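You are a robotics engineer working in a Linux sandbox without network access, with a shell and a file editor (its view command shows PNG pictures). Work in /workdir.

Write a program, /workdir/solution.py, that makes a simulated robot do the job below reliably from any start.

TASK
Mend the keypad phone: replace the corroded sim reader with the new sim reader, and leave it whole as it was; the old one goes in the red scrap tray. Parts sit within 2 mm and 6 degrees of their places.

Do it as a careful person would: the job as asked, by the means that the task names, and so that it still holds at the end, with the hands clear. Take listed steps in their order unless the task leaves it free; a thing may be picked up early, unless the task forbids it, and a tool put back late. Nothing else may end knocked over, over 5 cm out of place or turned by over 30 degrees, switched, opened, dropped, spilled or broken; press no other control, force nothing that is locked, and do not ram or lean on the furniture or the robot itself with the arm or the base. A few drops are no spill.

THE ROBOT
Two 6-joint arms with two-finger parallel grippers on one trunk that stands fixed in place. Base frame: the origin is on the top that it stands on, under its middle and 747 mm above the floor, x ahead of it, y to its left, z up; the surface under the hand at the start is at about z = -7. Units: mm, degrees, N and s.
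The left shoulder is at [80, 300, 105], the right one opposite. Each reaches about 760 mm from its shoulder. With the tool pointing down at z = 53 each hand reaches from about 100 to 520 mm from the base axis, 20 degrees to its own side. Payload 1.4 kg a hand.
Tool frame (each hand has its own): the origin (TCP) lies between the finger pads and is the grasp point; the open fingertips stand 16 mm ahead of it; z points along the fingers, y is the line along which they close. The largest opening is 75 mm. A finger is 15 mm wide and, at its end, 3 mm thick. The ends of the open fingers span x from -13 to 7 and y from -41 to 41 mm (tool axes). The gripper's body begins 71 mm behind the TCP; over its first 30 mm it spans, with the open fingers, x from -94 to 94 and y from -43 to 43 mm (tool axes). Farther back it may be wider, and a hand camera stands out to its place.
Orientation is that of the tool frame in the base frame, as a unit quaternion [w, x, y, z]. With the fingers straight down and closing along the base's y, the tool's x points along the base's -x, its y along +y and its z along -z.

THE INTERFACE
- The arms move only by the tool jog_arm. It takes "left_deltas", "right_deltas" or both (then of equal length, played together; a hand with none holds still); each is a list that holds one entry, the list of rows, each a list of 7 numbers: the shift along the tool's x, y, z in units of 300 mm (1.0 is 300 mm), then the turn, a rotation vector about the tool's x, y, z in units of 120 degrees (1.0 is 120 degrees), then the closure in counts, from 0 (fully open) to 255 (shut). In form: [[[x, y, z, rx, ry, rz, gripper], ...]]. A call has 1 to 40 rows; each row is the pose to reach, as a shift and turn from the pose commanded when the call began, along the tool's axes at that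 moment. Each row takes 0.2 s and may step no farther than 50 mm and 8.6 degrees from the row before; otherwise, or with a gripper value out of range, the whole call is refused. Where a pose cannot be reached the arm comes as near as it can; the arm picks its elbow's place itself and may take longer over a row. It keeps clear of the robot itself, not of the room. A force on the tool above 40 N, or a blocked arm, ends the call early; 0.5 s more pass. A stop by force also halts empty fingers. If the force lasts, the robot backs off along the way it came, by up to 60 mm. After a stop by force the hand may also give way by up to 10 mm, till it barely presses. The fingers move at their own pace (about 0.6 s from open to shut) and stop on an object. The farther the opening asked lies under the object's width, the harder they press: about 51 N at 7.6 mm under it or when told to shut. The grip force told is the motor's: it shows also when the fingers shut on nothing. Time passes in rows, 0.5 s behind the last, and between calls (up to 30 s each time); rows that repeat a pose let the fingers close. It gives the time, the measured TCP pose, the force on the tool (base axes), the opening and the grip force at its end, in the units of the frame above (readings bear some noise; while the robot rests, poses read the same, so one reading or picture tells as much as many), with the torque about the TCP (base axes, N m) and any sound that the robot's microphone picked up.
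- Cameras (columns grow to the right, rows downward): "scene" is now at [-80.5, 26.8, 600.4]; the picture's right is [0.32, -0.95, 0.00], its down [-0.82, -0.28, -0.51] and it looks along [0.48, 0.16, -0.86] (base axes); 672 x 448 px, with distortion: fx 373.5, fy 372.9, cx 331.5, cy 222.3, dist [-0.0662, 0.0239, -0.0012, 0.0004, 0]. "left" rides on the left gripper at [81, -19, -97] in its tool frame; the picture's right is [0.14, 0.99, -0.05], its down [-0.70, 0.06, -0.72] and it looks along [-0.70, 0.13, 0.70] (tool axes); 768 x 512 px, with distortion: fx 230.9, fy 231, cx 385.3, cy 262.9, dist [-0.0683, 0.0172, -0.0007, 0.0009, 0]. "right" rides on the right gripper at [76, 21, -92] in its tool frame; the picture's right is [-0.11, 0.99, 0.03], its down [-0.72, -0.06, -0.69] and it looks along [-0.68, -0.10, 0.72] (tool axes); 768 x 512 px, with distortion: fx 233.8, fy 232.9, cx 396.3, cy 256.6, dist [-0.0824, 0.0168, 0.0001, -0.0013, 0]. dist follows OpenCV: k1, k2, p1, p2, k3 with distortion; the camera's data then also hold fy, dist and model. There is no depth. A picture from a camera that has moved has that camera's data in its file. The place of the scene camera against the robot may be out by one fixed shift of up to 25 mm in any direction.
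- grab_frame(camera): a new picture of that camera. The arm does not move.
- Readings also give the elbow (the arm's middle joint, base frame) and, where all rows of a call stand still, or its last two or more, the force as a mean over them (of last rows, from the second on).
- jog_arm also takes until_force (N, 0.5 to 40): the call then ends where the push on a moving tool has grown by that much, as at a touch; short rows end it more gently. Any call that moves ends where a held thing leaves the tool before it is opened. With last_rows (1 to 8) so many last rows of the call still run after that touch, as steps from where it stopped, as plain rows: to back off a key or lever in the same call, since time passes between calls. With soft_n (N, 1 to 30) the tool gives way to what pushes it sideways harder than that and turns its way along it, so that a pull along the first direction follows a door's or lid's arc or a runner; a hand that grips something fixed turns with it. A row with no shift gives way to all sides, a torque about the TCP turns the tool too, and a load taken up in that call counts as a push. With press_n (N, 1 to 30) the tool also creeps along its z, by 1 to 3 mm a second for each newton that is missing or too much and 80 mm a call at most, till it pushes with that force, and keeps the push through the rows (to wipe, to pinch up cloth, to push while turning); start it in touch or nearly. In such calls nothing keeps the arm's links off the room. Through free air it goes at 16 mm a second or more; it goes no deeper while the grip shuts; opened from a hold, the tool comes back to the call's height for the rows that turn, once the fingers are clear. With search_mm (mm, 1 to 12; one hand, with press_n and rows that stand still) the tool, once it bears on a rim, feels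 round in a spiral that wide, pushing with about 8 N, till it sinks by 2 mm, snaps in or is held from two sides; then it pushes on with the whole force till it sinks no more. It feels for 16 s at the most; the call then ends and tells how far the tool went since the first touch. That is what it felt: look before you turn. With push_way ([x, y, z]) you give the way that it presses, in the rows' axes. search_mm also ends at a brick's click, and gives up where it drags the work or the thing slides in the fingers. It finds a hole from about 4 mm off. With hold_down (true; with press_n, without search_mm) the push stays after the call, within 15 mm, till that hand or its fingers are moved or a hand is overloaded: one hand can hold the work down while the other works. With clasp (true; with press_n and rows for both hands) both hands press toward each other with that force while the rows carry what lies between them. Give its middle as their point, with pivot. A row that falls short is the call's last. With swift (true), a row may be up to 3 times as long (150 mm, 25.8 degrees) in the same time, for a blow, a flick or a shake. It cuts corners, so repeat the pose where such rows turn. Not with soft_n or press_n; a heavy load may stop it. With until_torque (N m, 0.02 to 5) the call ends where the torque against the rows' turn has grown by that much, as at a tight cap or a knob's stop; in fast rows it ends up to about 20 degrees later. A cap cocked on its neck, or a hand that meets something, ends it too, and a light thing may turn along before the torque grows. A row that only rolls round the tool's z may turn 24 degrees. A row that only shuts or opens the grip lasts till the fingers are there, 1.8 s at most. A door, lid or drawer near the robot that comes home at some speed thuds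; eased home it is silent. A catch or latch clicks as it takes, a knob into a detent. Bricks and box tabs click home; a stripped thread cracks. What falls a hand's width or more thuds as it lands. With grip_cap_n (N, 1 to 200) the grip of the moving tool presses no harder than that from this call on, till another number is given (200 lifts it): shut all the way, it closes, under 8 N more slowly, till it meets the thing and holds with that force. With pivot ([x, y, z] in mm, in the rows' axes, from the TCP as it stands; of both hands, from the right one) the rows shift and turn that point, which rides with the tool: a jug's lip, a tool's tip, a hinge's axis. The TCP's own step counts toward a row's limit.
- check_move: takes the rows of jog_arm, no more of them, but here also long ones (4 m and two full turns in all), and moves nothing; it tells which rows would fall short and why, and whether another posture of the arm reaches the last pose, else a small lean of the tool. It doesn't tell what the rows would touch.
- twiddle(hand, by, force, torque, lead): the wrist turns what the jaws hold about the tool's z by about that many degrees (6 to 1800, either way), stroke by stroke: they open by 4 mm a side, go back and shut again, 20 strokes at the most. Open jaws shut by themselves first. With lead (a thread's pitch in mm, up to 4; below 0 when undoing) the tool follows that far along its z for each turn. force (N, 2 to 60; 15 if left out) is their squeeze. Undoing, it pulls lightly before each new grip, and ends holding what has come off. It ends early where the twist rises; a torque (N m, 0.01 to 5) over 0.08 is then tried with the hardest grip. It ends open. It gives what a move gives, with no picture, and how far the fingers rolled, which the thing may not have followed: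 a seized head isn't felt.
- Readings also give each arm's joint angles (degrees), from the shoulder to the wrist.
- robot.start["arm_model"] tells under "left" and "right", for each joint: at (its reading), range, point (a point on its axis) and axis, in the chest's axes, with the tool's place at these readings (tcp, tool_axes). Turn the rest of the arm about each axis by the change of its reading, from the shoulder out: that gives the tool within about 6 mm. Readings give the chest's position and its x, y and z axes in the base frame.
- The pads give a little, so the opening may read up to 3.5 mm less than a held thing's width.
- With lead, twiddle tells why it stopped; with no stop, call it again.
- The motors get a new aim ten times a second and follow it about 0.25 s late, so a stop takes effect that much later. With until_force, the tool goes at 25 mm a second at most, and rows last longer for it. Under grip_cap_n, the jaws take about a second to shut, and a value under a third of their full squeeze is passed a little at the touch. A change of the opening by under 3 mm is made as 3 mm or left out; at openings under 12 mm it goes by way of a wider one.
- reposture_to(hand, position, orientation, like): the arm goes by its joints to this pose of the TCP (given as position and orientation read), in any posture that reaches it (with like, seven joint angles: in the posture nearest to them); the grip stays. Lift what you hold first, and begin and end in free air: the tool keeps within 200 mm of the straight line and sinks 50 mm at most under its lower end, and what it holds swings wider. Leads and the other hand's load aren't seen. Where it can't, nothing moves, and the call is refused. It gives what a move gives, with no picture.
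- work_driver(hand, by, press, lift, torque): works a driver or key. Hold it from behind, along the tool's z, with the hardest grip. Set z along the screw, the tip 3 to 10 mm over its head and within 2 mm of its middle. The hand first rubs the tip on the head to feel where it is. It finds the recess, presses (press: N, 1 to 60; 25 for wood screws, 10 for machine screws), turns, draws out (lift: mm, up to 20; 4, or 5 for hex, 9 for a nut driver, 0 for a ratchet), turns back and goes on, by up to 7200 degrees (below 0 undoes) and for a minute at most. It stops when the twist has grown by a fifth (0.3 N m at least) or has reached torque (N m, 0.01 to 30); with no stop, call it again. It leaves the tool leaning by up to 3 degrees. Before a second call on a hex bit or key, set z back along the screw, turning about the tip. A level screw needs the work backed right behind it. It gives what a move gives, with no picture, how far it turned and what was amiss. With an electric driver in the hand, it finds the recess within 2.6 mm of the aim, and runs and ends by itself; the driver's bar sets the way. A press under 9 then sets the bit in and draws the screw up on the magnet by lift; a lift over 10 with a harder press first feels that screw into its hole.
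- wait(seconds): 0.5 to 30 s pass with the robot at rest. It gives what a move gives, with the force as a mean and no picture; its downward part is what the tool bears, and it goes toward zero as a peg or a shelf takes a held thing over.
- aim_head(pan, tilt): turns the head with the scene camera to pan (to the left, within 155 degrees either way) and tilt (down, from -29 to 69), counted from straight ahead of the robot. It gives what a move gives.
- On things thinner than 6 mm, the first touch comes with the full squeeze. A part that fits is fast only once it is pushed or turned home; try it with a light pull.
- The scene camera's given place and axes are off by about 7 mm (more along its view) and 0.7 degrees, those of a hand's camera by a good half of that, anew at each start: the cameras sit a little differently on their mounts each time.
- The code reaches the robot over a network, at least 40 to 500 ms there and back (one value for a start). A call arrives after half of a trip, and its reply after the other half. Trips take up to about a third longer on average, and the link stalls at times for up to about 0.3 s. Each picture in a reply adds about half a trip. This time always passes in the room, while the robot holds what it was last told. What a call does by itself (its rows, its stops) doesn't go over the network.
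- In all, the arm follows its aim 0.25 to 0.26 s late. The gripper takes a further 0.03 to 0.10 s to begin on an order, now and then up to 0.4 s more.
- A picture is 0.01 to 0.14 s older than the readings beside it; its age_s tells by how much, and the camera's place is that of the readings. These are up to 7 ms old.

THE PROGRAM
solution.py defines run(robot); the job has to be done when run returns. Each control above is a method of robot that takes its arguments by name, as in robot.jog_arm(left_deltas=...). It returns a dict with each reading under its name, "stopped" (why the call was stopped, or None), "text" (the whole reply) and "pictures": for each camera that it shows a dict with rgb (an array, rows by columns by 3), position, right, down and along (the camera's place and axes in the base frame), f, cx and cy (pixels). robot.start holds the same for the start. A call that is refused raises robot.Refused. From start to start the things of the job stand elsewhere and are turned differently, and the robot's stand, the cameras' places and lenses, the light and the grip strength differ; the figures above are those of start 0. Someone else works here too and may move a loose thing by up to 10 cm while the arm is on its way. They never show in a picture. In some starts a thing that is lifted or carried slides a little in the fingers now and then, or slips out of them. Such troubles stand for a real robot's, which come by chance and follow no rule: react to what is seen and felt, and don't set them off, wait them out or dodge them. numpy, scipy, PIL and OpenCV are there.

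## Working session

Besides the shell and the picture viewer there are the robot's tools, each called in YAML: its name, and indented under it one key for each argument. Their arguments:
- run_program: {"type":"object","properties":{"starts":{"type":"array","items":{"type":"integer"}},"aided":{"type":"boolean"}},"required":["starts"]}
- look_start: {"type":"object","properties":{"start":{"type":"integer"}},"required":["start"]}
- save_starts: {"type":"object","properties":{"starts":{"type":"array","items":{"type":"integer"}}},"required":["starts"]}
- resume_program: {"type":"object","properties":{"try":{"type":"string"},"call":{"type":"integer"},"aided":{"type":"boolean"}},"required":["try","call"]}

Start 0 reads:
time_s: 0.0
left_position: [397.2, 293.3, 128.6]
left_orientation: [-0.004, 0.0, 1.0, -0.007]
left_ft_force: [0.2, -0.3, 0.0]
left_wrist_torque: [-0.01, 0.02, 0.02]
left_gripper_width: 75.0
left_grasp_force: 0.0
left_joint angles: [0.7, 25.1, 0.0, 73.1, 82.2, 89.2, 0.7]
left_elbow: [192.0, 297.9, 343.8]
right_position: [397.4, -294.2, 124.3]
right_orientation: [-0.006, 0.002, 1.0, 0.007]
right_ft_force: [0.1, -0.2, -0.9]
right_wrist_torque: [0.0, -0.01, -0.02]
right_gripper_width: 75.0
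right_grasp_force: 0.0
right_joint angles: [0.5, 25.3, 0.0, 73.8, 81.5, 89.2, 0.7]
right_elbow: [193.0, -299.0, 343.9]
chest position: [0.2, 0.1, 104.9]
chest axes: [[1.0, 0.0, 0.0], [0.0, 1.0, 0.0], [0.0, 0.0, 1.0]]
head pan, tilt: [18.6, 59.6]
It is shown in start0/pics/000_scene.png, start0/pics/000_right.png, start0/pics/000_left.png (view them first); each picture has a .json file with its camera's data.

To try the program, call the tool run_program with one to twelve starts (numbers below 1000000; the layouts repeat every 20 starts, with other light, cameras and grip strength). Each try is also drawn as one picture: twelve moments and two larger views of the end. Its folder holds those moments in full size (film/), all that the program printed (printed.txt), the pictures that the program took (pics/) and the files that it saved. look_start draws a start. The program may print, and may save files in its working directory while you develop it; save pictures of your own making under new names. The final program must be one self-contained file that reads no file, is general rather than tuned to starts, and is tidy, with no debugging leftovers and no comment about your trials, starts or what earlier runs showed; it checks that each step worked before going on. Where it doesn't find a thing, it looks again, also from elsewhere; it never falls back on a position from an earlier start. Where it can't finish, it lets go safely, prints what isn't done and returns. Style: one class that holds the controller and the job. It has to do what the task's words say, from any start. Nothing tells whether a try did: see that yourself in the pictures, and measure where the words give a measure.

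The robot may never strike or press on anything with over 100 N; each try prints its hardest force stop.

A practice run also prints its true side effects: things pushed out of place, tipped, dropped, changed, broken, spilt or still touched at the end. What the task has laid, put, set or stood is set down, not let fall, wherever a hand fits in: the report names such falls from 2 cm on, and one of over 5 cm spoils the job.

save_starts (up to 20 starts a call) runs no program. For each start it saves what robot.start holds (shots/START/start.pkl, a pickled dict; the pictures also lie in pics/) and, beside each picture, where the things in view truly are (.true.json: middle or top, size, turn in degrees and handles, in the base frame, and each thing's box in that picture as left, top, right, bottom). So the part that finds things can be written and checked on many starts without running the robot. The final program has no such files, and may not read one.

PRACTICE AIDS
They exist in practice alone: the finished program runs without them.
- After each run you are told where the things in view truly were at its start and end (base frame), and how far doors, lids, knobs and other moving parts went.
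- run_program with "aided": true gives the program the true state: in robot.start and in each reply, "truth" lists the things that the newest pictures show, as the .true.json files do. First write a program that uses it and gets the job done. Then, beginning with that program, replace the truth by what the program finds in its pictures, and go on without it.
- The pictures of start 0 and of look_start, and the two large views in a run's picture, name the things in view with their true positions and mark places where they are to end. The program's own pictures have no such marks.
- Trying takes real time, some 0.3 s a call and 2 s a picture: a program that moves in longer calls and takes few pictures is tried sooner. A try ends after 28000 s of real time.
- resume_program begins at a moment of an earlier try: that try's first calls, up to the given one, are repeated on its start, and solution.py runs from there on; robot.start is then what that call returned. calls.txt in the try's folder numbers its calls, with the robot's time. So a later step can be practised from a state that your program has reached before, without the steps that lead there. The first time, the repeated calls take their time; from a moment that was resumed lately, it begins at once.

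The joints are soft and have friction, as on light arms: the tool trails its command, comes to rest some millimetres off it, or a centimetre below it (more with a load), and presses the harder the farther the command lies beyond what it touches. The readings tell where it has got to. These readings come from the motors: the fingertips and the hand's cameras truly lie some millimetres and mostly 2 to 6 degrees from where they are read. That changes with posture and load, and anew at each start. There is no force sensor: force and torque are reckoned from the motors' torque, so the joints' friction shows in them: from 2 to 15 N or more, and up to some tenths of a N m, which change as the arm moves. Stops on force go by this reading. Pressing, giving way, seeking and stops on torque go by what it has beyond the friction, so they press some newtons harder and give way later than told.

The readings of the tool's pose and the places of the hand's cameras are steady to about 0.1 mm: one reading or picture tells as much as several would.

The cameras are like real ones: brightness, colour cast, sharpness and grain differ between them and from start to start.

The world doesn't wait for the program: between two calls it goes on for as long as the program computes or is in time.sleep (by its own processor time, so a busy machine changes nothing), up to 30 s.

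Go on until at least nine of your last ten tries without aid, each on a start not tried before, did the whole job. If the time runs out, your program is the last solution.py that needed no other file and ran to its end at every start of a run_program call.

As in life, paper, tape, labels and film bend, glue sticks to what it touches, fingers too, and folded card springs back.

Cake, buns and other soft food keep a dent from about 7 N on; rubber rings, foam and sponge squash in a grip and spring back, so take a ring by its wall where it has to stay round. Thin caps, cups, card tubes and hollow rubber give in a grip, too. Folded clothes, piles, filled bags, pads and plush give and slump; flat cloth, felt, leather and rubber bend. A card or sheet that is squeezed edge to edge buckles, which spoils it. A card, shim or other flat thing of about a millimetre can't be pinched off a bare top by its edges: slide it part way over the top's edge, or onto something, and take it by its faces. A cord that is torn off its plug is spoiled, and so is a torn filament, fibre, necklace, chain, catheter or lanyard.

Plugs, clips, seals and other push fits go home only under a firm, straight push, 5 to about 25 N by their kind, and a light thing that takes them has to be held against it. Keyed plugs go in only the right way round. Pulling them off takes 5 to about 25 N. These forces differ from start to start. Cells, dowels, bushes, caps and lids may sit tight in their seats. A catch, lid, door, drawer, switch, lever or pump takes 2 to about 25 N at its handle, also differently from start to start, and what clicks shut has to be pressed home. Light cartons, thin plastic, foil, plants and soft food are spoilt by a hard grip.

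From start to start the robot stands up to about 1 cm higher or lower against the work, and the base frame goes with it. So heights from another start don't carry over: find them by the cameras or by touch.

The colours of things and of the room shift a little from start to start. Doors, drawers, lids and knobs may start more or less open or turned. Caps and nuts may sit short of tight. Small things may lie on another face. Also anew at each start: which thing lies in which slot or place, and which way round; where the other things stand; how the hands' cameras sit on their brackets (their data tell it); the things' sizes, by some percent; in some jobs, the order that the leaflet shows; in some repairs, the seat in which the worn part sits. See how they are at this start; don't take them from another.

```bash
cd /workdir && ls -laR . | head -60 && cat start0/pics/*.json; nproc; free -g; python3 -V; pip list 2>/dev/null
```

```text
.:
total 16
drwxr-xr-x  4 agent agent 4096 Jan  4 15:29 .
drwxr-xr-x 22 root  root  4096 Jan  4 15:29 ..
drwxr-xr-x  2 agent agent 4096 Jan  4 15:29 pics
drwxr-xr-x  3 agent agent 4096 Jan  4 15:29 start0

./pics:
total 8
drwxr-xr-x 2 agent agent 4096 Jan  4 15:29 .
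drwxr-xr-x 4 agent agent 4096 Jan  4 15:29 ..

./start0:
total 12
drwxr-xr-x 3 agent agent 4096 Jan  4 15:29 .
drwxr-xr-x 4 agent agent 4096 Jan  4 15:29 ..
drwxr-xr-x 2 agent agent 4096 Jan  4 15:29 pics

./start0/pics:
total 1308
drwxr-xr-x 2 agent agent   4096 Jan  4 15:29 .
drwxr-xr-x 3 agent agent   4096 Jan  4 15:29 ..
-rw-r--r-- 1 agent agent    274 Jan  1  1970 000_left.json
-rw-r--r-- 1 agent agent 409288 Jan  1  1970 000_left.png
-rw-r--r-- 1 agent agent    274 Jan  1  1970 000_right.json
-rw-r--r-- 1 agent agent 551869 Jan  1  1970 000_right.png
-rw-r--r-- 1 agent agent    271 Jan  1  1970 000_scene.json
-rw-r--r-- 1 agent agent 354973 Jan  1  1970 000_scene.png
{"position": [316.7, 276.1, 227.3], "right": [-0.1393, 0.9896, 0.0376], "down": [0.7013, 0.0717, 0.7093], "along": [0.6991, 0.1251, -0.7039], "f": 230.9, "cx": 385.3, "cy": 262.9, "fy": 231.0, "dist": [-0.0683, 0.0172, -0.0007, 0.0009, 0], "model": "radial", "age_s": 0.036}{"position": [321.8, -274.5, 218.0], "right": [0.11, 0.9938, -0.0163], "down": [0.7289, -0.0695, 0.6812], "along": [0.6757, -0.0868, -0.732], "f": 233.8, "cx": 396.3, "cy": 256.6, "fy": 232.9, "dist": [-0.0824, 0.0168, 0.0001, -0.0013, 0], "model": "radial", "age_s": 0.022}{"position": [-80.5, 26.8, 600.4], "right": [0.3189, -0.9478, 0.0], "down": [-0.8174, -0.275, -0.5062], "along": [0.4798, 0.1614, -0.8624], "f": 373.5, "cx": 331.5, "cy": 222.3, "fy": 372.9, "dist": [-0.0662, 0.0239, -0.0012, 0.0004, 0], "model": "radial", "age_s": 0.03}2
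               total        used        free      shared  buff/cache   available
Mem:               3           0           3           0           0           3
Swap:              0           0           0
Python 3.13.15
```

View /workdir/start0/pics/000_scene.png

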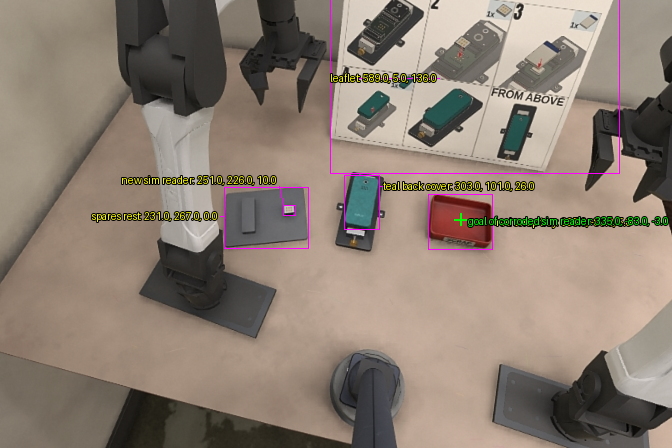

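View /workdir/start0/pics/000_right.png

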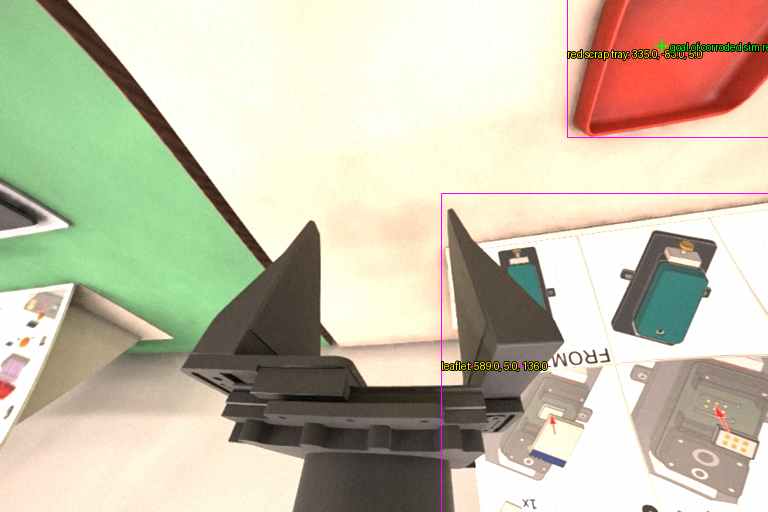

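View /workdir/start0/pics/000_left.png

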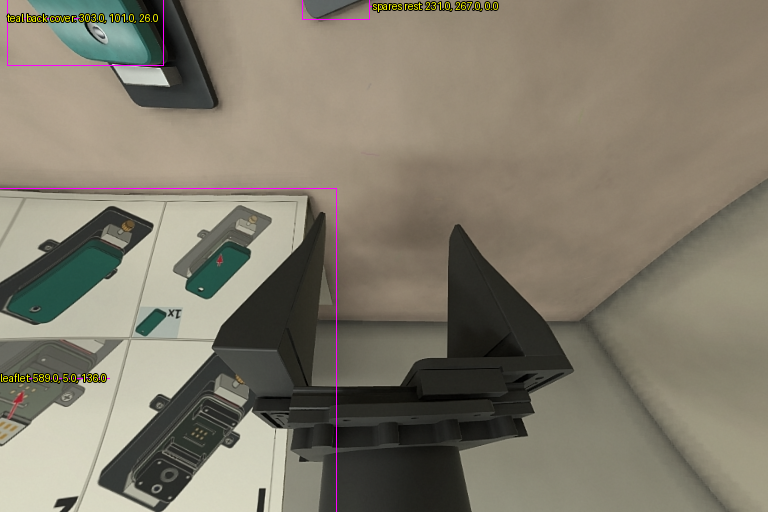

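save_starts:
  starts: [0,1,2,3,4,5,6,7,8,9,10,11,12,13,14,15,16,17,18,19]

```text
shots/0: start.pkl, pics/000_scene.true.json, pics/000_right.true.json, pics/000_left.true.json
shots/1: start.pkl, pics/000_scene.true.json, pics/000_right.true.json, pics/000_left.true.json
shots/2: start.pkl, pics/000_scene.true.json, pics/000_right.true.json, pics/000_left.true.json
shots/3: start.pkl, pics/000_scene.true.json, pics/000_right.true.json, pics/000_left.true.json
shots/4: start.pkl, pics/000_scene.true.json, pics/000_right.true.json, pics/000_left.true.json
shots/5: start.pkl, pics/000_scene.true.json, pics/000_right.true.json, pics/000_left.true.json
shots/6: start.pkl, pics/000_scene.true.json, pics/000_right.true.json, pics/000_left.true.json
shots/7: start.pkl, pics/000_scene.true.json, pics/000_right.true.json, pics/000_left.true.json
shots/8: start.pkl, pics/000_scene.true.json, pics/000_right.true.json, pics/000_left.true.json
shots/9: start.pkl, pics/000_scene.true.json, pics/000_right.true.json, pics/000_left.true.json
shots/10: start.pkl, pics/000_scene.true.json, pics/000_right.true.json, pics/000_left.true.json
start 11: the simulator could not run this start; take another
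shots/12: start.pkl, pics/000_scene.true.json, pics/000_right.true.json, pics/000_left.true.json
shots/13: start.pkl, pics/000_scene.true.json, pics/000_right.true.json, pics/000_left.true.json
shots/14: start.pkl, pics/000_scene.true.json, pics/000_right.true.json, pics/000_left.true.json
shots/15: start.pkl, pics/000_scene.true.json, pics/000_right.true.json, pics/000_left.true.json
shots/16: start.pkl, pics/000_scene.true.json, pics/000_right.true.json, pics/000_left.true.json
shots/17: start.pkl, pics/000_scene.true.json, pics/000_right.true.json, pics/000_left.true.json
shots/18: start.pkl, pics/000_scene.true.json, pics/000_right.true.json, pics/000_left.true.json
shots/19: start.pkl, pics/000_scene.true.json, pics/000_right.true.json, pics/000_left.true.json
```

look_start:
  start: 1

```text
time_s: 0.0
left_position: [397.9, 293.8, 125.5]
left_orientation: [-0.001, -0.003, 1.0, -0.006]
left_ft_force: [-0.2, -0.1, 0.0]
left_wrist_torque: [0.0, -0.03, 0.01]
left_gripper_width: 75.0
left_grasp_force: 0.1
left_joint angles: [0.6, 24.9, 0.0, 74.0, 81.2, 89.3, 0.9]
left_elbow: [191.0, 299.1, 345.0]
right_position: [397.5, -294.1, 124.5]
right_orientation: [-0.006, 0.003, 1.0, 0.005]
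right_ft_force: [0.4, -0.2, 0.2]
right_wrist_torque: [-0.01, -0.01, 0.01]
right_gripper_width: 75.0
right_grasp_force: 0.1
right_joint angles: [0.5, 25.4, 0.0, 73.7, 81.6, 89.4, 0.9]
right_elbow: [192.9, -298.8, 344.0]
chest position: [-0.1, -0.0, 104.9]
chest axes: [[1.0, 0.0, 0.0], [0.0, 1.0, 0.0], [0.0, 0.0, 1.0]]
head pan, tilt: [-4.3, 61.9]
pictures: runs/002_start1/pics/000_scene.png, runs/002_start1/pics/000_right.png, runs/002_start1/pics/000_left.png
```

```bash
cd /workdir && ls shots/0 shots/0/pics; cat shots/0/pics/000_scene.true.json; echo; python3 -c "
import pickle
d=pickle.load(open('shots/0/start.pkl','rb'))
for k,v in d.items():
    if k!='pictures': print(k,':',v)
for c,p in d['pictures'].items():
    print(c,{k:(v if k!='rgb' else v.shape) for k,v in p.items()})
import cv2,scipy,numpy,PIL
print(cv2.__version__,scipy.__version__,numpy.__version__,PIL.__version__)
"; python3 -c "import matplotlib"; python3 -c "import torch"; python3 -c "import sklearn"; which gcc g++
```

```text
shots/0:
pics
start.pkl

shots/0/pics:
000_left.json
000_left.png
000_left.true.json
000_right.json
000_right.png
000_right.true.json
000_scene.json
000_scene.png
000_scene.true.json
{"time_s": 0.0, "things": [{"name": "new sim reader", "centre": [251.0, 226.0, 10.0], "size": [19.0, 16.0, 4.0], "yaw": -65.0, "tilt": 0, "foot_top_z": [8.0, 12.0], "box": [283, 205, 295, 215]}, {"name": "teal back cover", "centre": [303.0, 101.0, 26.0], "size": [48.0, 109.0, 12.0], "yaw": -83.0, "tilt": 0, "foot_top_z": [20.0, 31.0], "box": [344, 175, 379, 229]}, {"name": "scrap", "top": [335.0, -83.0, -3.0], "size": [106.0, 83.0], "yaw": -83.0}, {"name": "spares rest", "centre": [231.0, 267.0, 0.0], "size": [153.0, 118.0, 15.0], "yaw": -65.0, "tilt": 0, "foot_top_z": [-7.0, 8.0], "box": [224, 187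, 308, 248]}, {"name": "red scrap tray", "centre": [335.0, -83.0, 5.0], "size": [111.0, 88.0, 24.0], "yaw": -83.0, "tilt": 0, "foot_top_z": [-7.0, 17.0], "box": [428, 194, 492, 249]}, {"name": "leaflet", "centre": [589.0, 5.0, 136.0], "size": [455.0, 209.0, 287.0], "yaw": -82.0, "tilt": 0, "foot_top_z": [-7.0, 280.0], "box": [330, -13, 619, 173]}]}
stopped : None
text : time_s: 0.0
left_position: [397.2, 293.3, 128.6]
left_orientation: [-0.004, 0.0, 1.0, -0.007]
left_ft_force: [0.2, -0.3, 0.0]
left_wrist_torque: [-0.01, 0.02, 0.02]
left_gripper_width: 75.0
left_grasp_force: 0.0
left_joint angles: [0.7, 25.1, 0.0, 73.1, 82.2, 89.2, 0.7]
left_elbow: [192.0, 297.9, 343.8]
right_position: [397.4, -294.2, 124.3]
right_orientation: [-0.006, 0.002, 1.0, 0.007]
right_ft_force: [0.1, -0.2, -0.9]
right_wrist_torque: [0.0, -0.01, -0.02]
right_gripper_width: 75.0
right_grasp_force: 0.0
right_joint angles: [0.5, 25.3, 0.0, 73.8, 81.5, 89.2, 0.7]
right_elbow: [193.0, -299.0, 343.9]
chest position: [0.2, 0.1, 104.9]
chest axes: [[1.0, 0.0, 0.0], [0.0, 1.0, 0.0], [0.0, 0.0, 1.0]]
head pan, tilt: [18.6, 59.6]
time_s : 0.0
left_position : [397.2, 293.3, 128.6]
left_orientation : [-0.004, 0.0, 1.0, -0.007]
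left_ft_force : [0.2, -0.3, 0.0]
left_wrist_torque : [-0.01, 0.02, 0.02]
left_gripper_width : 75.0
left_grasp_force : 0.0
left_joint angles : [0.7, 25.1, 0.0, 73.1, 82.2, 89.2, 0.7]
left_elbow : [192.0, 297.9, 343.8]
right_position : [397.4, -294.2, 124.3]
right_orientation : [-0.006, 0.002, 1.0, 0.007]
right_ft_force : [0.1, -0.2, -0.9]
right_wrist_torque : [0.0, -0.01, -0.02]
right_gripper_width : 75.0
right_grasp_force : 0.0
right_joint angles : [0.5, 25.3, 0.0, 73.8, 81.5, 89.2, 0.7]
right_elbow : [193.0, -299.0, 343.9]
chest position : [0.2, 0.1, 104.9]
chest axes : [[1.0, 0.0, 0.0], [0.0, 1.0, 0.0], [0.0, 0.0, 1.0]]
head pan, tilt : [18.6, 59.6]
arm_model : {'left': {'at': [0.69, 25.11, 0.0, 73.09, 82.22, 89.23, 0.7], 'range': [[-148.0, 173.0], [-88.0, 118.0], [0.0, 0.0], [2.0, 175.0], [-88.0, 88.0], [2.0, 178.0], [-118.0, 118.0]], 'point': [[60.0, 300.0, -40.9], [80.0, 299.7, 0.0], [80.0, 299.7, 0.0], [192.0, 298.4, 239.1], [443.0, 295.4, 263.5], [482.0, 294.9, 189.2], [442.2, 294.9, 154.2]], 'axis': [[0.0, 0.0, -1.0], [0.0121, 0.9999, 0.0], [0.0, 0.0, 0.0], [0.0121, 0.9999, 0.0], [0.0121, 0.9999, 0.0], [0.9999, -0.0121, -0.0073], [0.0075, 0.0133, 0.9999]], 'slides': [False, False, False, False, False, False, False], 'tcp': [397.3, 293.2, 23.6], 'tool_axes': [[-1.0, -0.0002, 0.0075], [-0.0003, 0.9999, -0.0133], [-0.0075, -0.0133, -0.9999]]}, 'right': {'at': [0.5, 25.3, 0.0, 73.83, 81.52, 89.21, 0.7], 'range': [[-148.0, 173.0], [-88.0, 118.0], [0.0, 0.0], [2.0, 175.0], [-88.0, 88.0], [2.0, 178.0], [-118.0, 118.0]], 'point': [[60.0, -300.0, -40.9], [80.0, -299.8, 0.0], [80.0, -299.8, 0.0], [192.8, -298.8, 238.7], [444.2, -296.7, 259.1], [482.9, -296.3, 184.7], [443.0, -296.2, 149.8]], 'axis': [[0.0, 0.0, 1.0], [-0.0086, 1.0, 0.0], [0.0, 0.0, 0.0], [-0.0086, 1.0, 0.0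], [-0.0086, 1.0, 0.0], [-0.9999, -0.0086, 0.0114], [-0.0115, 0.0137, -0.9998]], 'slides': [False, False, False, False, False, False, False], 'tcp': [397.5, -294.2, 19.3], 'tool_axes': [[-0.9999, 0.0036, 0.0115], [0.0037, 0.9999, 0.0137], [-0.0115, 0.0137, -0.9998]]}}
scene {'position': array([-80.5,  26.8, 600.4]), 'right': array([ 0.3189, -0.9478,  0.    ]), 'down': array([-0.8174, -0.275 , -0.5062]), 'along': array([ 0.4798,  0.1614, -0.8624]), 'f': 373.5, 'cx': 331.5, 'cy': 222.3, 'fy': 372.9, 'dist': array([-0.0662,  0.0239, -0.0012,  0.0004,  0.    ]), 'model': 'radial', 'age_s': 0.03, 'rgb': (448, 672, 3)}
right {'position': array([ 321.8, -274.5,  218. ]), 'right': array([ 0.11  ,  0.9938, -0.0163]), 'down': array([ 0.7289, -0.0695,  0.6812]), 'along': array([ 0.6757, -0.0868, -0.732 ]), 'f': 233.8, 'cx': 396.3, 'cy': 256.6, 'fy': 232.9, 'dist': array([-0.0824,  0.0168,  0.0001, -0.0013,  0.    ]), 'model': 'radial', 'age_s': 0.022, 'rgb': (512, 768, 3)}
left {'position': array([316.7, 276.1, 227.3]), 'right': array([-0.1393,  0.9896,  0.0376]), 'down': array([0.7013, 0.0717, 0.7093]), 'along': array([ 0.6991,  0.1251, -0.7039]), 'f': 230.9, 'cx': 385.3, 'cy': 262.9, 'fy': 231.0, 'dist': array([-0.0683,  0.0172, -0.0007,  0.0009,  0.    ]), 'model': 'radial', 'age_s': 0.036, 'rgb': (512, 768, 3)}
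4.12.0 1.16.1 2.3.5 12.3.0Traceback (most recent call last):
  File "<string>", line 1, in <module>
    import matplotlib
ModuleNotFoundError: No module named 'matplotlib'
Traceback (most recent call last):
  File "<string>", line 1, in <module>
    import torch
ModuleNotFoundError: No module named 'torch'
Traceback (most recent call last):
  File "<string>", line 1, in <module>
    import sklearn
ModuleNotFoundError: No module named 'sklearn'
which: no gcc in (/usr/local/sbin:/usr/local/bin:/usr/sbin:/usr/bin:/sbin:/bin)
which: no g++ in (/usr/local/sbin:/usr/local/bin:/usr/sbin:/usr/bin:/sbin:/bin)
```

```bash
cd /workdir && python3 -c "
import json,glob,pickle
for s in range(20):
    try: t=json.load(open(f'shots/{s}/pics/000_scene.true.json'))
    except: continue
    d=pickle.load(open(f'shots/{s}/start.pkl','rb'))
    print(s, [ (k,v) for k,v in d.items() if 'head' in k])
    L=t if isinstance(t,list) else t.get('things',t)
    for x in L: print('   ',x)
" | cut -c1-260
```

```text
0 [('head pan, tilt', [18.6, 59.6])]
    {'name': 'new sim reader', 'centre': [251.0, 226.0, 10.0], 'size': [19.0, 16.0, 4.0], 'yaw': -65.0, 'tilt': 0, 'foot_top_z': [8.0, 12.0], 'box': [283, 205, 295, 215]}
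    {'name': 'teal back cover', 'centre': [303.0, 101.0, 26.0], 'size': [48.0, 109.0, 12.0], 'yaw': -83.0, 'tilt': 0, 'foot_top_z': [20.0, 31.0], 'box': [344, 175, 379, 229]}
    {'name': 'scrap', 'top': [335.0, -83.0, -3.0], 'size': [106.0, 83.0], 'yaw': -83.0}
    {'name': 'spares rest', 'centre': [231.0, 267.0, 0.0], 'size': [153.0, 118.0, 15.0], 'yaw': -65.0, 'tilt': 0, 'foot_top_z': [-7.0, 8.0], 'box': [224, 187, 308, 248]}
    {'name': 'red scrap tray', 'centre': [335.0, -83.0, 5.0], 'size': [111.0, 88.0, 24.0], 'yaw': -83.0, 'tilt': 0, 'foot_top_z': [-7.0, 17.0], 'box': [428, 194, 492, 249]}
    {'name': 'leaflet', 'centre': [589.0, 5.0, 136.0], 'size': [455.0, 209.0, 287.0], 'yaw': -82.0, 'tilt': 0, 'foot_top_z': [-7.0, 280.0], 'box': [330, -13, 619, 173]}
1 [('head pan, tilt', [-4.3, 61.9])]
    {'name': 'new sim reader', 'centre': [253.0, 248.0, 11.0], 'size': [19.0, 16.0, 4.0], 'yaw': -115.0, 'tilt': 0, 'foot_top_z': [9.0, 13.0], 'box': [213, 235, 223, 243]}
    {'name': 'teal back cover', 'centre': [296.0, 79.0, 25.0], 'size': [47.0, 106.0, 12.0], 'yaw': -101.0, 'tilt': 0, 'foot_top_z': [19.0, 31.0], 'box': [275, 195, 302, 237]}
    {'name': 'scrap', 'top': [270.0, -122.0, -3.0], 'size': [120.0, 80.0], 'yaw': -100.0}
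    {'name': 'spares rest', 'centre': [273.0, 292.0, 1.0], 'size': [160.0, 112.0, 16.0], 'yaw': -115.0, 'tilt': 0, 'foot_top_z': [-7.0, 9.0], 'box': [164, 208, 242, 266]}
    {'name': 'red scrap tray', 'centre': [270.0, -122.0, 5.0], 'size': [127.0, 86.0, 25.0], 'yaw': -100.0, 'tilt': 0, 'foot_top_z': [-7.0, 18.0], 'box': [346, 204, 401, 243]}
    {'name': 'leaflet', 'centre': [527.0, 70.0, 123.0], 'size': [413.0, 189.0, 261.0], 'yaw': -99.0, 'tilt': 0, 'foot_top_z': [-7.0, 253.0], 'box': [191, 47, 379, 184]}
2 [('head pan, tilt', [-1.8, 55.1])]
    {'name': 'new sim reader', 'centre': [357.0, 164.0, 14.0], 'size': [20.0, 17.0, 4.0], 'yaw': -109.0, 'tilt': 0, 'foot_top_z': [13.0, 16.0], 'box': [230, 227, 243, 238]}
    {'name': 'teal back cover', 'centre': [333.0, 27.0, 31.0], 'size': [49.0, 112.0, 12.0], 'yaw': -89.0, 'tilt': 0, 'foot_top_z': [25.0, 37.0], 'box': [296, 211, 323, 265]}
    {'name': 'scrap', 'top': [347.0, -166.0, 2.0], 'size': [115.0, 82.0], 'yaw': -74.0}
    {'name': 'spares rest', 'centre': [371.0, 206.0, 5.0], 'size': [147.0, 119.0, 15.0], 'yaw': -109.0, 'tilt': 0, 'foot_top_z': [-3.0, 13.0], 'box': [171, 199, 264, 266]}
    {'name': 'red scrap tray', 'centre': [347.0, -166.0, 10.0], 'size': [121.0, 88.0, 26.0], 'yaw': -74.0, 'tilt': 0, 'foot_top_z': [-3.0, 23.0], 'box': [373, 208, 448, 263]}
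    {'name': 'leaflet', 'centre': [599.0, 82.0, 123.0], 'size': [396.0, 182.0, 250.0], 'yaw': -100.0, 'tilt': 0, 'foot_top_z': [-3.0, 248.0], 'box': [179, 25, 388, 189]}
3 [('head pan, tilt', [-19.4, 54.0])]
    {'name': 'new sim reader', 'centre': [320.0, 186.0, 12.0], 'size': [19.0, 16.0, 4.0], 'yaw': -81.0, 'tilt': 0, 'foot_top_z': [10.0, 14.0], 'box': [149, 275, 163, 288]}
    {'name': 'teal back cover', 'centre': [242.0, 7.0, 26.0], 'size': [48.0, 109.0, 12.0], 'yaw': -97.0, 'tilt': 0, 'foot_top_z': [20.0, 32.0], 'box': [250, 255, 285, 322]}
    {'name': 'scrap', 'top': [230.0, -178.0, -2.0], 'size': [123.0, 83.0], 'yaw': -99.0}
    {'name': 'spares rest', 'centre': [313.0, 229.0, 2.0], 'size': [145.0, 102.0, 16.0], 'yaw': -81.0, 'tilt': 0, 'foot_top_z': [-6.0, 10.0], 'box': [88, 256, 184, 342]}
    {'name': 'leaflet', 'centre': [505.0, -76.0, 134.0], 'size': [443.0, 203.0, 280.0], 'yaw': -96.0, 'tilt': 0, 'foot_top_z': [-6.0, 273.0], 'box': [115, 31, 395, 231]}
    {'name': 'red scrap tray', 'centre': [230.0, -178.0, 7.0], 'size': [129.0, 89.0, 27.0], 'yaw': -99.0, 'tilt': 0, 'foot_top_z': [-6.0, 21.0], 'box': [334, 237, 415, 296]}
4 [('head pan, tilt', [-9.6, 66.3])]
    {'name': 'new sim reader', 'centre': [307.0, 210.0, 17.0], 'size': [20.0, 17.0, 4.0], 'yaw': -87.0, 'tilt': 0, 'foot_top_z': [15.0, 19.0], 'box': [195, 169, 206, 180]}
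    {'name': 'teal back cover', 'centre': [284.0, 14.0, 32.0], 'size': [49.0, 112.0, 12.0], 'yaw': -120.0, 'tilt': 0, 'foot_top_z': [26.0, 38.0], 'box': [279, 138, 325, 195]}
    {'name': 'scrap', 'top': [192.0, -140.0, 2.0], 'size': [111.0, 91.0], 'yaw': -120.0}
    {'name': 'spares rest', 'centre': [305.0, 256.0, 6.0], 'size': [154.0, 114.0, 17.0], 'yaw': -87.0, 'tilt': 0, 'foot_top_z': [-2.0, 15.0], 'box': [140, 152, 222, 218]}
    {'name': 'red scrap tray', 'centre': [192.0, -140.0, 11.0], 'size': [117.0, 97.0, 26.0], 'yaw': -120.0, 'tilt': 0, 'foot_top_z': [-2.0, 24.0], 'box': [357, 168, 432, 235]}
    {'name': 'leaflet', 'centre': [534.0, 4.0, 125.0], 'size': [401.0, 184.0, 253.0], 'yaw': -119.0, 'tilt': 0, 'foot_top_z': [-2.0, 251.0], 'box': [187, -17, 403, 135]}
5 [('head pan, tilt', [-1.5, 56.5])]
    {'name': 'new sim reader', 'centre': [265.0, 133.0, 10.0], 'size': [19.0, 16.0, 4.0], 'yaw': -45.0, 'tilt': 0, 'foot_top_z': [9.0, 12.0], 'box': [274, 249, 284, 259]}
    {'name': 'teal back cover', 'centre': [319.0, -7.0, 25.0], 'size': [46.0, 106.0, 12.0], 'yaw': -79.0, 'tilt': 0, 'foot_top_z': [19.0, 31.0], 'box': [325, 209, 354, 250]}
    {'name': 'scrap', 'top': [364.0, -193.0, -3.0], 'size': [114.0, 91.0], 'yaw': -84.0}
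    {'name': 'red scrap tray', 'centre': [364.0, -193.0, 6.0], 'size': [120.0, 97.0, 26.0], 'yaw': -84.0, 'tilt': 0, 'foot_top_z': [-7.0, 19.0], 'box': [385, 195, 441, 236]}
    {'name': 'spares rest', 'centre': [235.0, 163.0, 1.0], 'size': [141.0, 102.0, 16.0], 'yaw': -45.0, 'tilt': 0, 'foot_top_z': [-7.0, 9.0], 'box': [229, 237, 303, 304]}
    {'name': 'leaflet', 'centre': [512.0, 89.0, 116.0], 'size': [391.0, 179.0, 247.0], 'yaw': -68.0, 'tilt': 0, 'foot_top_z': [-7.0, 240.0], 'box': [195, 69, 379, 226]}
6 [('head pan, tilt', [13.2, 65.7])]
    {'name': 'teal back cover', 'centre': [222.0, 214.0, 25.0], 'size': [47.0, 107.0, 12.0], 'yaw': -88.0, 'tilt': 0, 'foot_top_z': [19.0, 31.0], 'box': [248, 147, 285, 200]}
    {'name': 'scrap', 'top': [241.0, 23.0, -3.0], 'size': [119.0, 87.0], 'yaw': -81.0}
    {'name': 'leaflet', 'centre': [477.0, 215.0, 125.0], 'size': [419.0, 192.0, 265.0], 'yaw': -90.0, 'tilt': 0, 'foot_top_z': [-7.0, 258.0], 'box': [196, -23, 422, 137]}
    {'name': 'red scrap tray', 'centre': [241.0, 23.0, 5.0], 'size': [125.0, 94.0, 25.0], 'yaw': -81.0, 'tilt': 0, 'foot_top_z': [-7.0, 18.0], 'box': [333, 162, 400, 214]}
    {'name': 'spares rest', 'centre': [219.0, 439.0, 1.0], 'size': [141.0, 102.0, 17.0], 'yaw': -100.0, 'tilt': 0, 'foot_top_z': [-7.0, 9.0], 'box': [128, 140, 208, 180]}
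    {'name': 'lid rest', 'centre': [260.0, -690.0, 1.0], 'size': [126.0, 79.0, 16.0], 'yaw': -88.0, 'tilt': 0, 'foot_top_z': [-7.0, 9.0], 'box': [683, 234, 687, 250]}
7 [('head pan, tilt', [-9.3, 67.0])]
    {'name': 'new sim reader', 'centre': [200.0, 187.0, 10.0], 'size': [20.0, 17.0, 4.0], 'yaw': -114.0, 'tilt': 0, 'foot_top_z': [8.0, 12.0], 'box': [183, 203, 198, 216]}
    {'name': 'teal back cover', 'centre': [321.0, 34.0, 26.0], 'size': [49.0, 111.0, 12.0], 'yaw': -90.0, 'tilt': 0, 'foot_top_z': [20.0, 32.0], 'box': [257, 104, 291, 161]}
    {'name': 'scrap', 'top': [333.0, -148.0, -4.0], 'size': [122.0, 79.0], 'yaw': -97.0}
    {'name': 'red scrap tray', 'centre': [333.0, -148.0, 4.0], 'size': [128.0, 85.0, 24.0], 'yaw': -97.0, 'tilt': 0, 'foot_top_z': [-8.0, 16.0], 'box': [336, 98, 410, 143]}
    {'name': 'spares rest', 'centre': [218.0, 228.0, 0.0], 'size': [149.0, 114.0, 16.0], 'yaw': -114.0, 'tilt': 0, 'foot_top_z': [-8.0, 8.0], 'box': [118, 169, 221, 248]}
    {'name': 'leaflet', 'centre': [562.0, -101.0, 117.0], 'size': [395.0, 181.0, 250.0], 'yaw': -81.0, 'tilt': 0, 'foot_top_z': [-8.0, 242.0], 'box': [210, -23, 431, 95]}
8 [('head pan, tilt', [9.0, 57.8])]
    {'name': 'new sim reader', 'centre': [236.0, 86.0, 17.0], 'size': [20.0, 17.0, 4.0], 'yaw': -55.0, 'tilt': 0, 'foot_top_z': [15.0, 19.0], 'box': [314, 244, 328, 257]}
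    {'name': 'teal back cover', 'centre': [302.0, -21.0, 32.0], 'size': [49.0, 111.0, 12.0], 'yaw': -81.0, 'tilt': 0, 'foot_top_z': [26.0, 38.0], 'box': [373, 194, 404, 252]}
    {'name': 'scrap', 'top': [278.0, -128.0, 3.0], 'size': [108.0, 88.0], 'yaw': -179.0}
    {'name': 'red scrap tray', 'centre': [278.0, -128.0, 11.0], 'size': [114.0, 95.0, 25.0], 'yaw': -179.0, 'tilt': 0, 'foot_top_z': [-1.0, 23.0], 'box': [418, 214, 477, 282]}
    {'name': 'leaflet', 'centre': [508.0, 50.0, 125.0], 'size': [400.0, 183.0, 252.0], 'yaw': -92.0, 'tilt': 0, 'foot_top_z': [-1.0, 251.0], 'box': [254, 7, 497, 192]}
    {'name': 'spares rest', 'centre': [209.0, 126.0, 7.0], 'size': [162.0, 116.0, 16.0], 'yaw': -55.0, 'tilt': 0, 'foot_top_z': [-1.0, 15.0], 'box': [241, 222, 352, 314]}
9 [('head pan, tilt', [-18.0, 68.2])]
    {'name': 'new sim reader', 'centre': [169.0, 89.0, 14.0], 'size': [19.0, 16.0, 4.0], 'yaw': -62.0, 'tilt': 0, 'foot_top_z': [13.0, 16.0], 'box': [228, 217, 240, 228]}
    {'name': 'teal back cover', 'centre': [305.0, -40.0, 29.0], 'size': [47.0, 107.0, 12.0], 'yaw': -77.0, 'tilt': 0, 'foot_top_z': [23.0, 35.0], 'box': [259, 127, 299, 171]}
    {'name': 'scrap', 'top': [359.0, -227.0, 1.0], 'size': [107.0, 89.0], 'yaw': -72.0}
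    {'name': 'red scrap tray', 'centre': [359.0, -227.0, 9.0], 'size': [112.0, 95.0, 24.0], 'yaw': -72.0, 'tilt': 0, 'foot_top_z': [-3.0, 21.0], 'box': [321, 91, 380, 142]}
    {'name': 'leaflet', 'centre': [563.0, 68.0, 129.0], 'size': [420.0, 192.0, 265.0], 'yaw': -79.0, 'tilt': 0, 'foot_top_z': [-3.0, 262.0], 'box': [40, -11, 305, 149]}
    {'name': 'spares rest', 'centre': [147.0, 130.0, 5.0], 'size': [155.0, 115.0, 16.0], 'yaw': -62.0, 'tilt': 0, 'foot_top_z': [-3.0, 13.0], 'box': [172, 199, 265, 287]}
10 [('head pan, tilt', [14.2, 54.1])]
    {'name': 'new sim reader', 'centre': [180.0, 87.0, 13.0], 'size': [20.0, 17.0, 4.0], 'yaw': -111.0, 'tilt': 0, 'foot_top_z': [11.0, 15.0], 'box': [317, 294, 329, 305]}
    {'name': 'teal back cover', 'centre': [314.0, -25.0, 29.0], 'size': [50.0, 115.0, 13.0], 'yaw': -78.0, 'tilt': 0, 'foot_top_z': [23.0, 36.0], 'box': [374, 229, 402, 277]}
    {'name': 'scrap', 'top': [355.0, -200.0, -1.0], 'size': [109.0, 80.0], 'yaw': -77.0}
    {'name': 'red scrap tray', 'centre': [355.0, -200.0, 8.0], 'size': [115.0, 85.0, 26.0], 'yaw': -77.0, 'tilt': 0, 'foot_top_z': [-5.0, 20.0], 'box': [436, 238, 494, 275]}
    {'name': 'leaflet', 'centre': [521.0, -43.0, 129.0], 'size': [427.0, 196.0, 270.0], 'yaw': -83.0, 'tilt': 0, 'foot_top_z': [-5.0, 264.0], 'box': [317, 83, 526, 232]}
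    {'name': 'spares rest', 'centre': [197.0, 132.0, 3.0], 'size': [162.0, 103.0, 16.0], 'yaw': -111.0, 'tilt': 0, 'foot_top_z': [-5.0, 11.0], 'box': [260, 255, 349, 331]}
12 [('head pan, tilt', [17.0, 53.1])]
    {'name': 'new sim reader', 'centre': [263.0, 142.0, 9.0], 'size': [20.0, 17.0, 4.0], 'yaw': -92.0, 'tilt': 0, 'foot_top_z': [7.0, 11.0], 'box': [331, 245, 340, 254]}
    {'name': 'teal back cover', 'centre': [307.0, -3.0, 25.0], 'size': [49.0, 113.0, 12.0], 'yaw': -76.0, 'tilt': 0, 'foot_top_z': [18.0, 31.0], 'box': [385, 226, 408, 268]}
    {'name': 'scrap', 'top': [365.0, -181.0, -6.0], 'size': [110.0, 84.0], 'yaw': -63.0}
    {'name': 'red scrap tray', 'centre': [365.0, -181.0, 2.0], 'size': [116.0, 90.0, 23.0], 'yaw': -63.0, 'tilt': 0, 'foot_top_z': [-9.0, 14.0], 'box': [440, 230, 495, 268]}
    {'name': 'spares rest', 'centre': [265.0, 184.0, -1.0], 'size': [140.0, 111.0, 16.0], 'yaw': -92.0, 'tilt': 0, 'foot_top_z': [-9.0, 7.0], 'box': [287, 224, 352, 275]}
    {'name': 'leaflet', 'centre': [575.0, 50.0, 114.0], 'size': [391.0, 179.0, 247.0], 'yaw': -80.0, 'tilt': 0, 'foot_top_z': [-9.0, 238.0], 'box': [327, 91, 483, 205]}
13 [('head pan, tilt', [17.0, 62.0])]
    {'name': 'new sim reader', 'centre': [241.0, 395.0, 14.0], 'size': [20.0, 17.0, 4.0], 'yaw': -48.0, 'tilt': 0, 'foot_top_z': [12.0, 16.0], 'box': [183, 173, 195, 183]}
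    {'name': 'teal back cover', 'centre': [175.0, 186.0, 31.0], 'size': [51.0, 115.0, 13.0], 'yaw': -76.0, 'tilt': 0, 'foot_top_z': [24.0, 37.0], 'box': [257, 200, 294, 263]}
    {'name': 'scrap', 'top': [226.0, 3.0, 0.0], 'size': [105.0, 83.0], 'yaw': -77.0}
    {'name': 'spares rest', 'centre': [211.0, 428.0, 4.0], 'size': [148.0, 112.0, 16.0], 'yaw': -48.0, 'tilt': 0, 'foot_top_z': [-4.0, 12.0], 'box': [154, 157, 214, 211]}
    {'name': 'leaflet', 'centre': [439.0, 115.0, 122.0], 'size': [399.0, 183.0, 252.0], 'yaw': -68.0, 'tilt': 0, 'foot_top_z': [-4.0, 248.0], 'box': [233, 6, 481, 183]}
    {'name': 'red scrap tray', 'centre': [226.0, 3.0, 8.0], 'size': [111.0, 89.0, 24.0], 'yaw': -77.0, 'tilt': 0, 'foot_top_z': [-4.0, 20.0], 'box': [351, 213, 416, 264]}
    {'name': 'power bank lid', 'centre': [393.0, -692.0, 13.0], 'size': [110.0, 59.0, 4.0], 'yaw': -76.0, 'tilt': 0, 'foot_top_z': [11.0, 15.0]}
    {'name': 'lid rest', 'centre': [393.0, -692.0, 3.0], 'size': [135.0, 75.0, 15.0], 'yaw': -76.0, 'tilt': 0, 'foot_top_z': [-4.0, 11.0]}
14 [('head pan, tilt', [-6.3, 53.0])]
    {'name': 'new sim reader', 'centre': [253.0, 172.0, 9.0], 'size': [19.0, 17.0, 4.0], 'yaw': -81.0, 'tilt': 0, 'foot_top_z': [7.0, 11.0], 'box': [242, 280, 251, 289]}
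    {'name': 'teal back cover', 'centre': [340.0, -12.0, 24.0], 'size': [49.0, 111.0, 12.0], 'yaw': -99.0, 'tilt': 0, 'foot_top_z': [18.0, 30.0], 'box': [307, 227, 329, 264]}
    {'name': 'scrap', 'top': [319.0, -193.0, -5.0], 'size': [122.0, 85.0], 'yaw': -92.0}
    {'name': 'red scrap tray', 'centre': [319.0, -193.0, 4.0], 'size': [128.0, 92.0, 26.0], 'yaw': -92.0, 'tilt': 0, 'foot_top_z': [-9.0, 17.0], 'box': [361, 231, 415, 267]}
    {'name': 'spares rest', 'centre': [246.0, 216.0, -1.0], 'size': [148.0, 114.0, 16.0], 'yaw': -81.0, 'tilt': 0, 'foot_top_z': [-9.0, 7.0], 'box': [198, 265, 263, 322]}
    {'name': 'leaflet', 'centre': [576.0, 11.0, 120.0], 'size': [410.0, 188.0, 259.0], 'yaw': -113.0, 'tilt': 0, 'foot_top_z': [-9.0, 250.0], 'box': [234, 95, 384, 226]}
15 [('head pan, tilt', [-15.8, 53.7])]
    {'name': 'new sim reader', 'centre': [151.0, 96.0, 13.0], 'size': [20.0, 17.0, 4.0], 'yaw': -96.0, 'tilt': 0, 'foot_top_z': [11.0, 15.0], 'box': [205, 343, 217, 355]}
    {'name': 'teal back cover', 'centre': [300.0, -31.0, 30.0], 'size': [50.0, 115.0, 13.0], 'yaw': -76.0, 'tilt': 0, 'foot_top_z': [24.0, 36.0], 'box': [244, 236, 287, 288]}
    {'name': 'scrap', 'top': [350.0, -245.0, 0.0], 'size': [110.0, 81.0], 'yaw': -87.0}
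    {'name': 'red scrap tray', 'centre': [350.0, -245.0, 8.0], 'size': [116.0, 87.0, 24.0], 'yaw': -87.0, 'tilt': 0, 'foot_top_z': [-4.0, 20.0], 'box': [326, 204, 387, 249]}
    {'name': 'spares rest', 'centre': [157.0, 141.0, 3.0], 'size': [151.0, 114.0, 15.0], 'yaw': -96.0, 'tilt': 0, 'foot_top_z': [-4.0, 11.0], 'box': [141, 319, 231, 395]}
    {'name': 'leaflet', 'centre': [596.0, -44.0, 132.0], 'size': [431.0, 198.0, 272.0], 'yaw': -82.0, 'tilt': 0, 'foot_top_z': [-4.0, 268.0], 'box': [119, 45, 342, 226]}
16 [('head pan, tilt', [16.1, 50.0])]
    {'name': 'teal back cover', 'centre': [304.0, 191.0, 30.0], 'size': [47.0, 107.0, 12.0], 'yaw': -89.0, 'tilt': 0, 'foot_top_z': [24.0, 36.0], 'box': [294, 246, 335, 299]}
    {'name': 'scrap', 'top': [319.0, -5.0, 2.0], 'size': [105.0, 85.0], 'yaw': -92.0}
    {'name': 'spares rest', 'centre': [211.0, 413.0, 6.0], 'size': [148.0, 114.0, 17.0], 'yaw': -107.0, 'tilt': 0, 'foot_top_z': [-2.0, 14.0], 'box': [140, 270, 236, 310]}
    {'name': 'leaflet', 'centre': [556.0, 89.0, 140.0], 'size': [450.0, 206.0, 284.0], 'yaw': -94.0, 'tilt': 0, 'foot_top_z': [-2.0, 282.0], 'box': [284, 52, 549, 264]}
    {'name': 'red scrap tray', 'centre': [319.0, -5.0, 11.0], 'size': [111.0, 92.0, 26.0], 'yaw': -92.0, 'tilt': 0, 'foot_top_z': [-2.0, 23.0], 'box': [385, 266, 455, 327]}
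    {'name': 'power bank lid', 'centre': [317.0, -714.0, 17.0], 'size': [110.0, 59.0, 4.0], 'yaw': -89.0, 'tilt': 0, 'foot_top_z': [15.0, 19.0]}
    {'name': 'lid rest', 'centre': [317.0, -714.0, 6.0], 'size': [141.0, 84.0, 17.0], 'yaw': -89.0, 'tilt': 0, 'foot_top_z': [-2.0, 15.0]}
17 [('head pan, tilt', [29.9, 60.2])]
    {'name': 'new sim reader', 'centre': [284.0, 261.0, 11.0], 'size': [19.0, 16.0, 4.0], 'yaw': -85.0, 'tilt': 0, 'foot_top_z': [10.0, 13.0], 'box': [322, 190, 332, 198]}
    {'name': 'teal back cover', 'centre': [211.0, 100.0, 26.0], 'size': [47.0, 107.0, 12.0], 'yaw': -97.0, 'tilt': 0, 'foot_top_z': [20.0, 32.0], 'box': [355, 223, 401, 273]}
    {'name': 'scrap', 'top': [204.0, -85.0, -2.0], 'size': [121.0, 80.0], 'yaw': -107.0}
    {'name': 'spares rest', 'centre': [280.0, 304.0, 2.0], 'size': [143.0, 106.0, 16.0], 'yaw': -85.0, 'tilt': 0, 'foot_top_z': [-6.0, 10.0], 'box': [275, 167, 346, 220]}
    {'name': 'leaflet', 'centre': [468.0, 140.0, 134.0], 'size': [444.0, 204.0, 281.0], 'yaw': -95.0, 'tilt': 0, 'foot_top_z': [-6.0, 275.0], 'box': [309, 24, 566, 239]}
    {'name': 'red scrap tray', 'centre': [204.0, -85.0, 6.0], 'size': [127.0, 86.0, 24.0], 'yaw': -107.0, 'tilt': 0, 'foot_top_z': [-6.0, 17.0], 'box': [422, 260, 499, 334]}
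18 [('head pan, tilt', [18.6, 68.4])]
    {'name': 'new sim reader', 'centre': [186.0, 151.0, 9.0], 'size': [19.0, 16.0, 4.0], 'yaw': -85.0, 'tilt': 0, 'foot_top_z': [7.0, 11.0], 'box': [320, 174, 331, 185]}
    {'name': 'teal back cover', 'centre': [276.0, 27.0, 25.0], 'size': [47.0, 108.0, 12.0], 'yaw': -101.0, 'tilt': 0, 'foot_top_z': [19.0, 31.0], 'box': [379, 130, 423, 183]}
    {'name': 'scrap', 'top': [249.0, -152.0, -4.0], 'size': [106.0, 86.0], 'yaw': -103.0}
    {'name': 'leaflet', 'centre': [511.0, -116.0, 133.0], 'size': [446.0, 205.0, 282.0], 'yaw': -96.0, 'tilt': 0, 'foot_top_z': [-8.0, 274.0], 'box': [377, -33, 669, 172]}
    {'name': 'red scrap tray', 'centre': [249.0, -152.0, 5.0], 'size': [112.0, 92.0, 24.0], 'yaw': -103.0, 'tilt': 0, 'foot_top_z': [-8.0, 17.0], 'box': [450, 166, 520, 233]}
    {'name': 'spares rest', 'centre': [183.0, 193.0, 0.0], 'size': [140.0, 114.0, 15.0], 'yaw': -85.0, 'tilt': 0, 'foot_top_z': [-8.0, 7.0], 'box': [263, 146, 346, 212]}
19 [('head pan, tilt', [-3.3, 62.2])]
    {'name': 'new sim reader', 'centre': [338.0, 165.0, 9.0], 'size': [19.0, 16.0, 4.0], 'yaw': -81.0, 'tilt': 0, 'foot_top_z': [7.0, 11.0], 'box': [250, 192, 258, 199]}
    {'name': 'teal back cover', 'centre': [266.0, 55.0, 24.0], 'size': [48.0, 110.0, 12.0], 'yaw': -86.0, 'tilt': 0, 'foot_top_z': [18.0, 30.0], 'box': [284, 194, 306, 235]}
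    {'name': 'scrap', 'top': [293.0, -132.0, -5.0], 'size': [107.0, 82.0], 'yaw': -90.0}
    {'name': 'spares rest', 'centre': [331.0, 209.0, -1.0], 'size': [149.0, 111.0, 16.0], 'yaw': -81.0, 'tilt': 0, 'foot_top_z': [-9.0, 7.0], 'box': [211, 180, 268, 225]}
    {'name': 'red scrap tray', 'centre': [293.0, -132.0, 4.0], 'size': [112.0, 88.0, 26.0], 'yaw': -90.0, 'tilt': 0, 'foot_top_z': [-9.0, 17.0], 'box': [345, 187, 391, 221]}
    {'name': 'leaflet', 'centre': [557.0, 86.0, 135.0], 'size': [454.0, 208.0, 287.0], 'yaw': -90.0, 'tilt': 0, 'foot_top_z': [-9.0, 278.0], 'box': [168, 26, 366, 169]}
```

```bash
cd /workdir && mkdir -p v && python3 -c "
import cv2,numpy as np
ims=[cv2.imread(f'shots/{s}/pics/000_scene.png') for s in range(20) if s!=11]
for k in range(2):
    sub=ims[k*9+1:k*9+10]
    cv2.imwrite(f'v/scenes{k}.png',np.vstack([np.hstack(sub[i*3:i*3+3]) for i in range(3)]))
"
```

```text
(no output)
```

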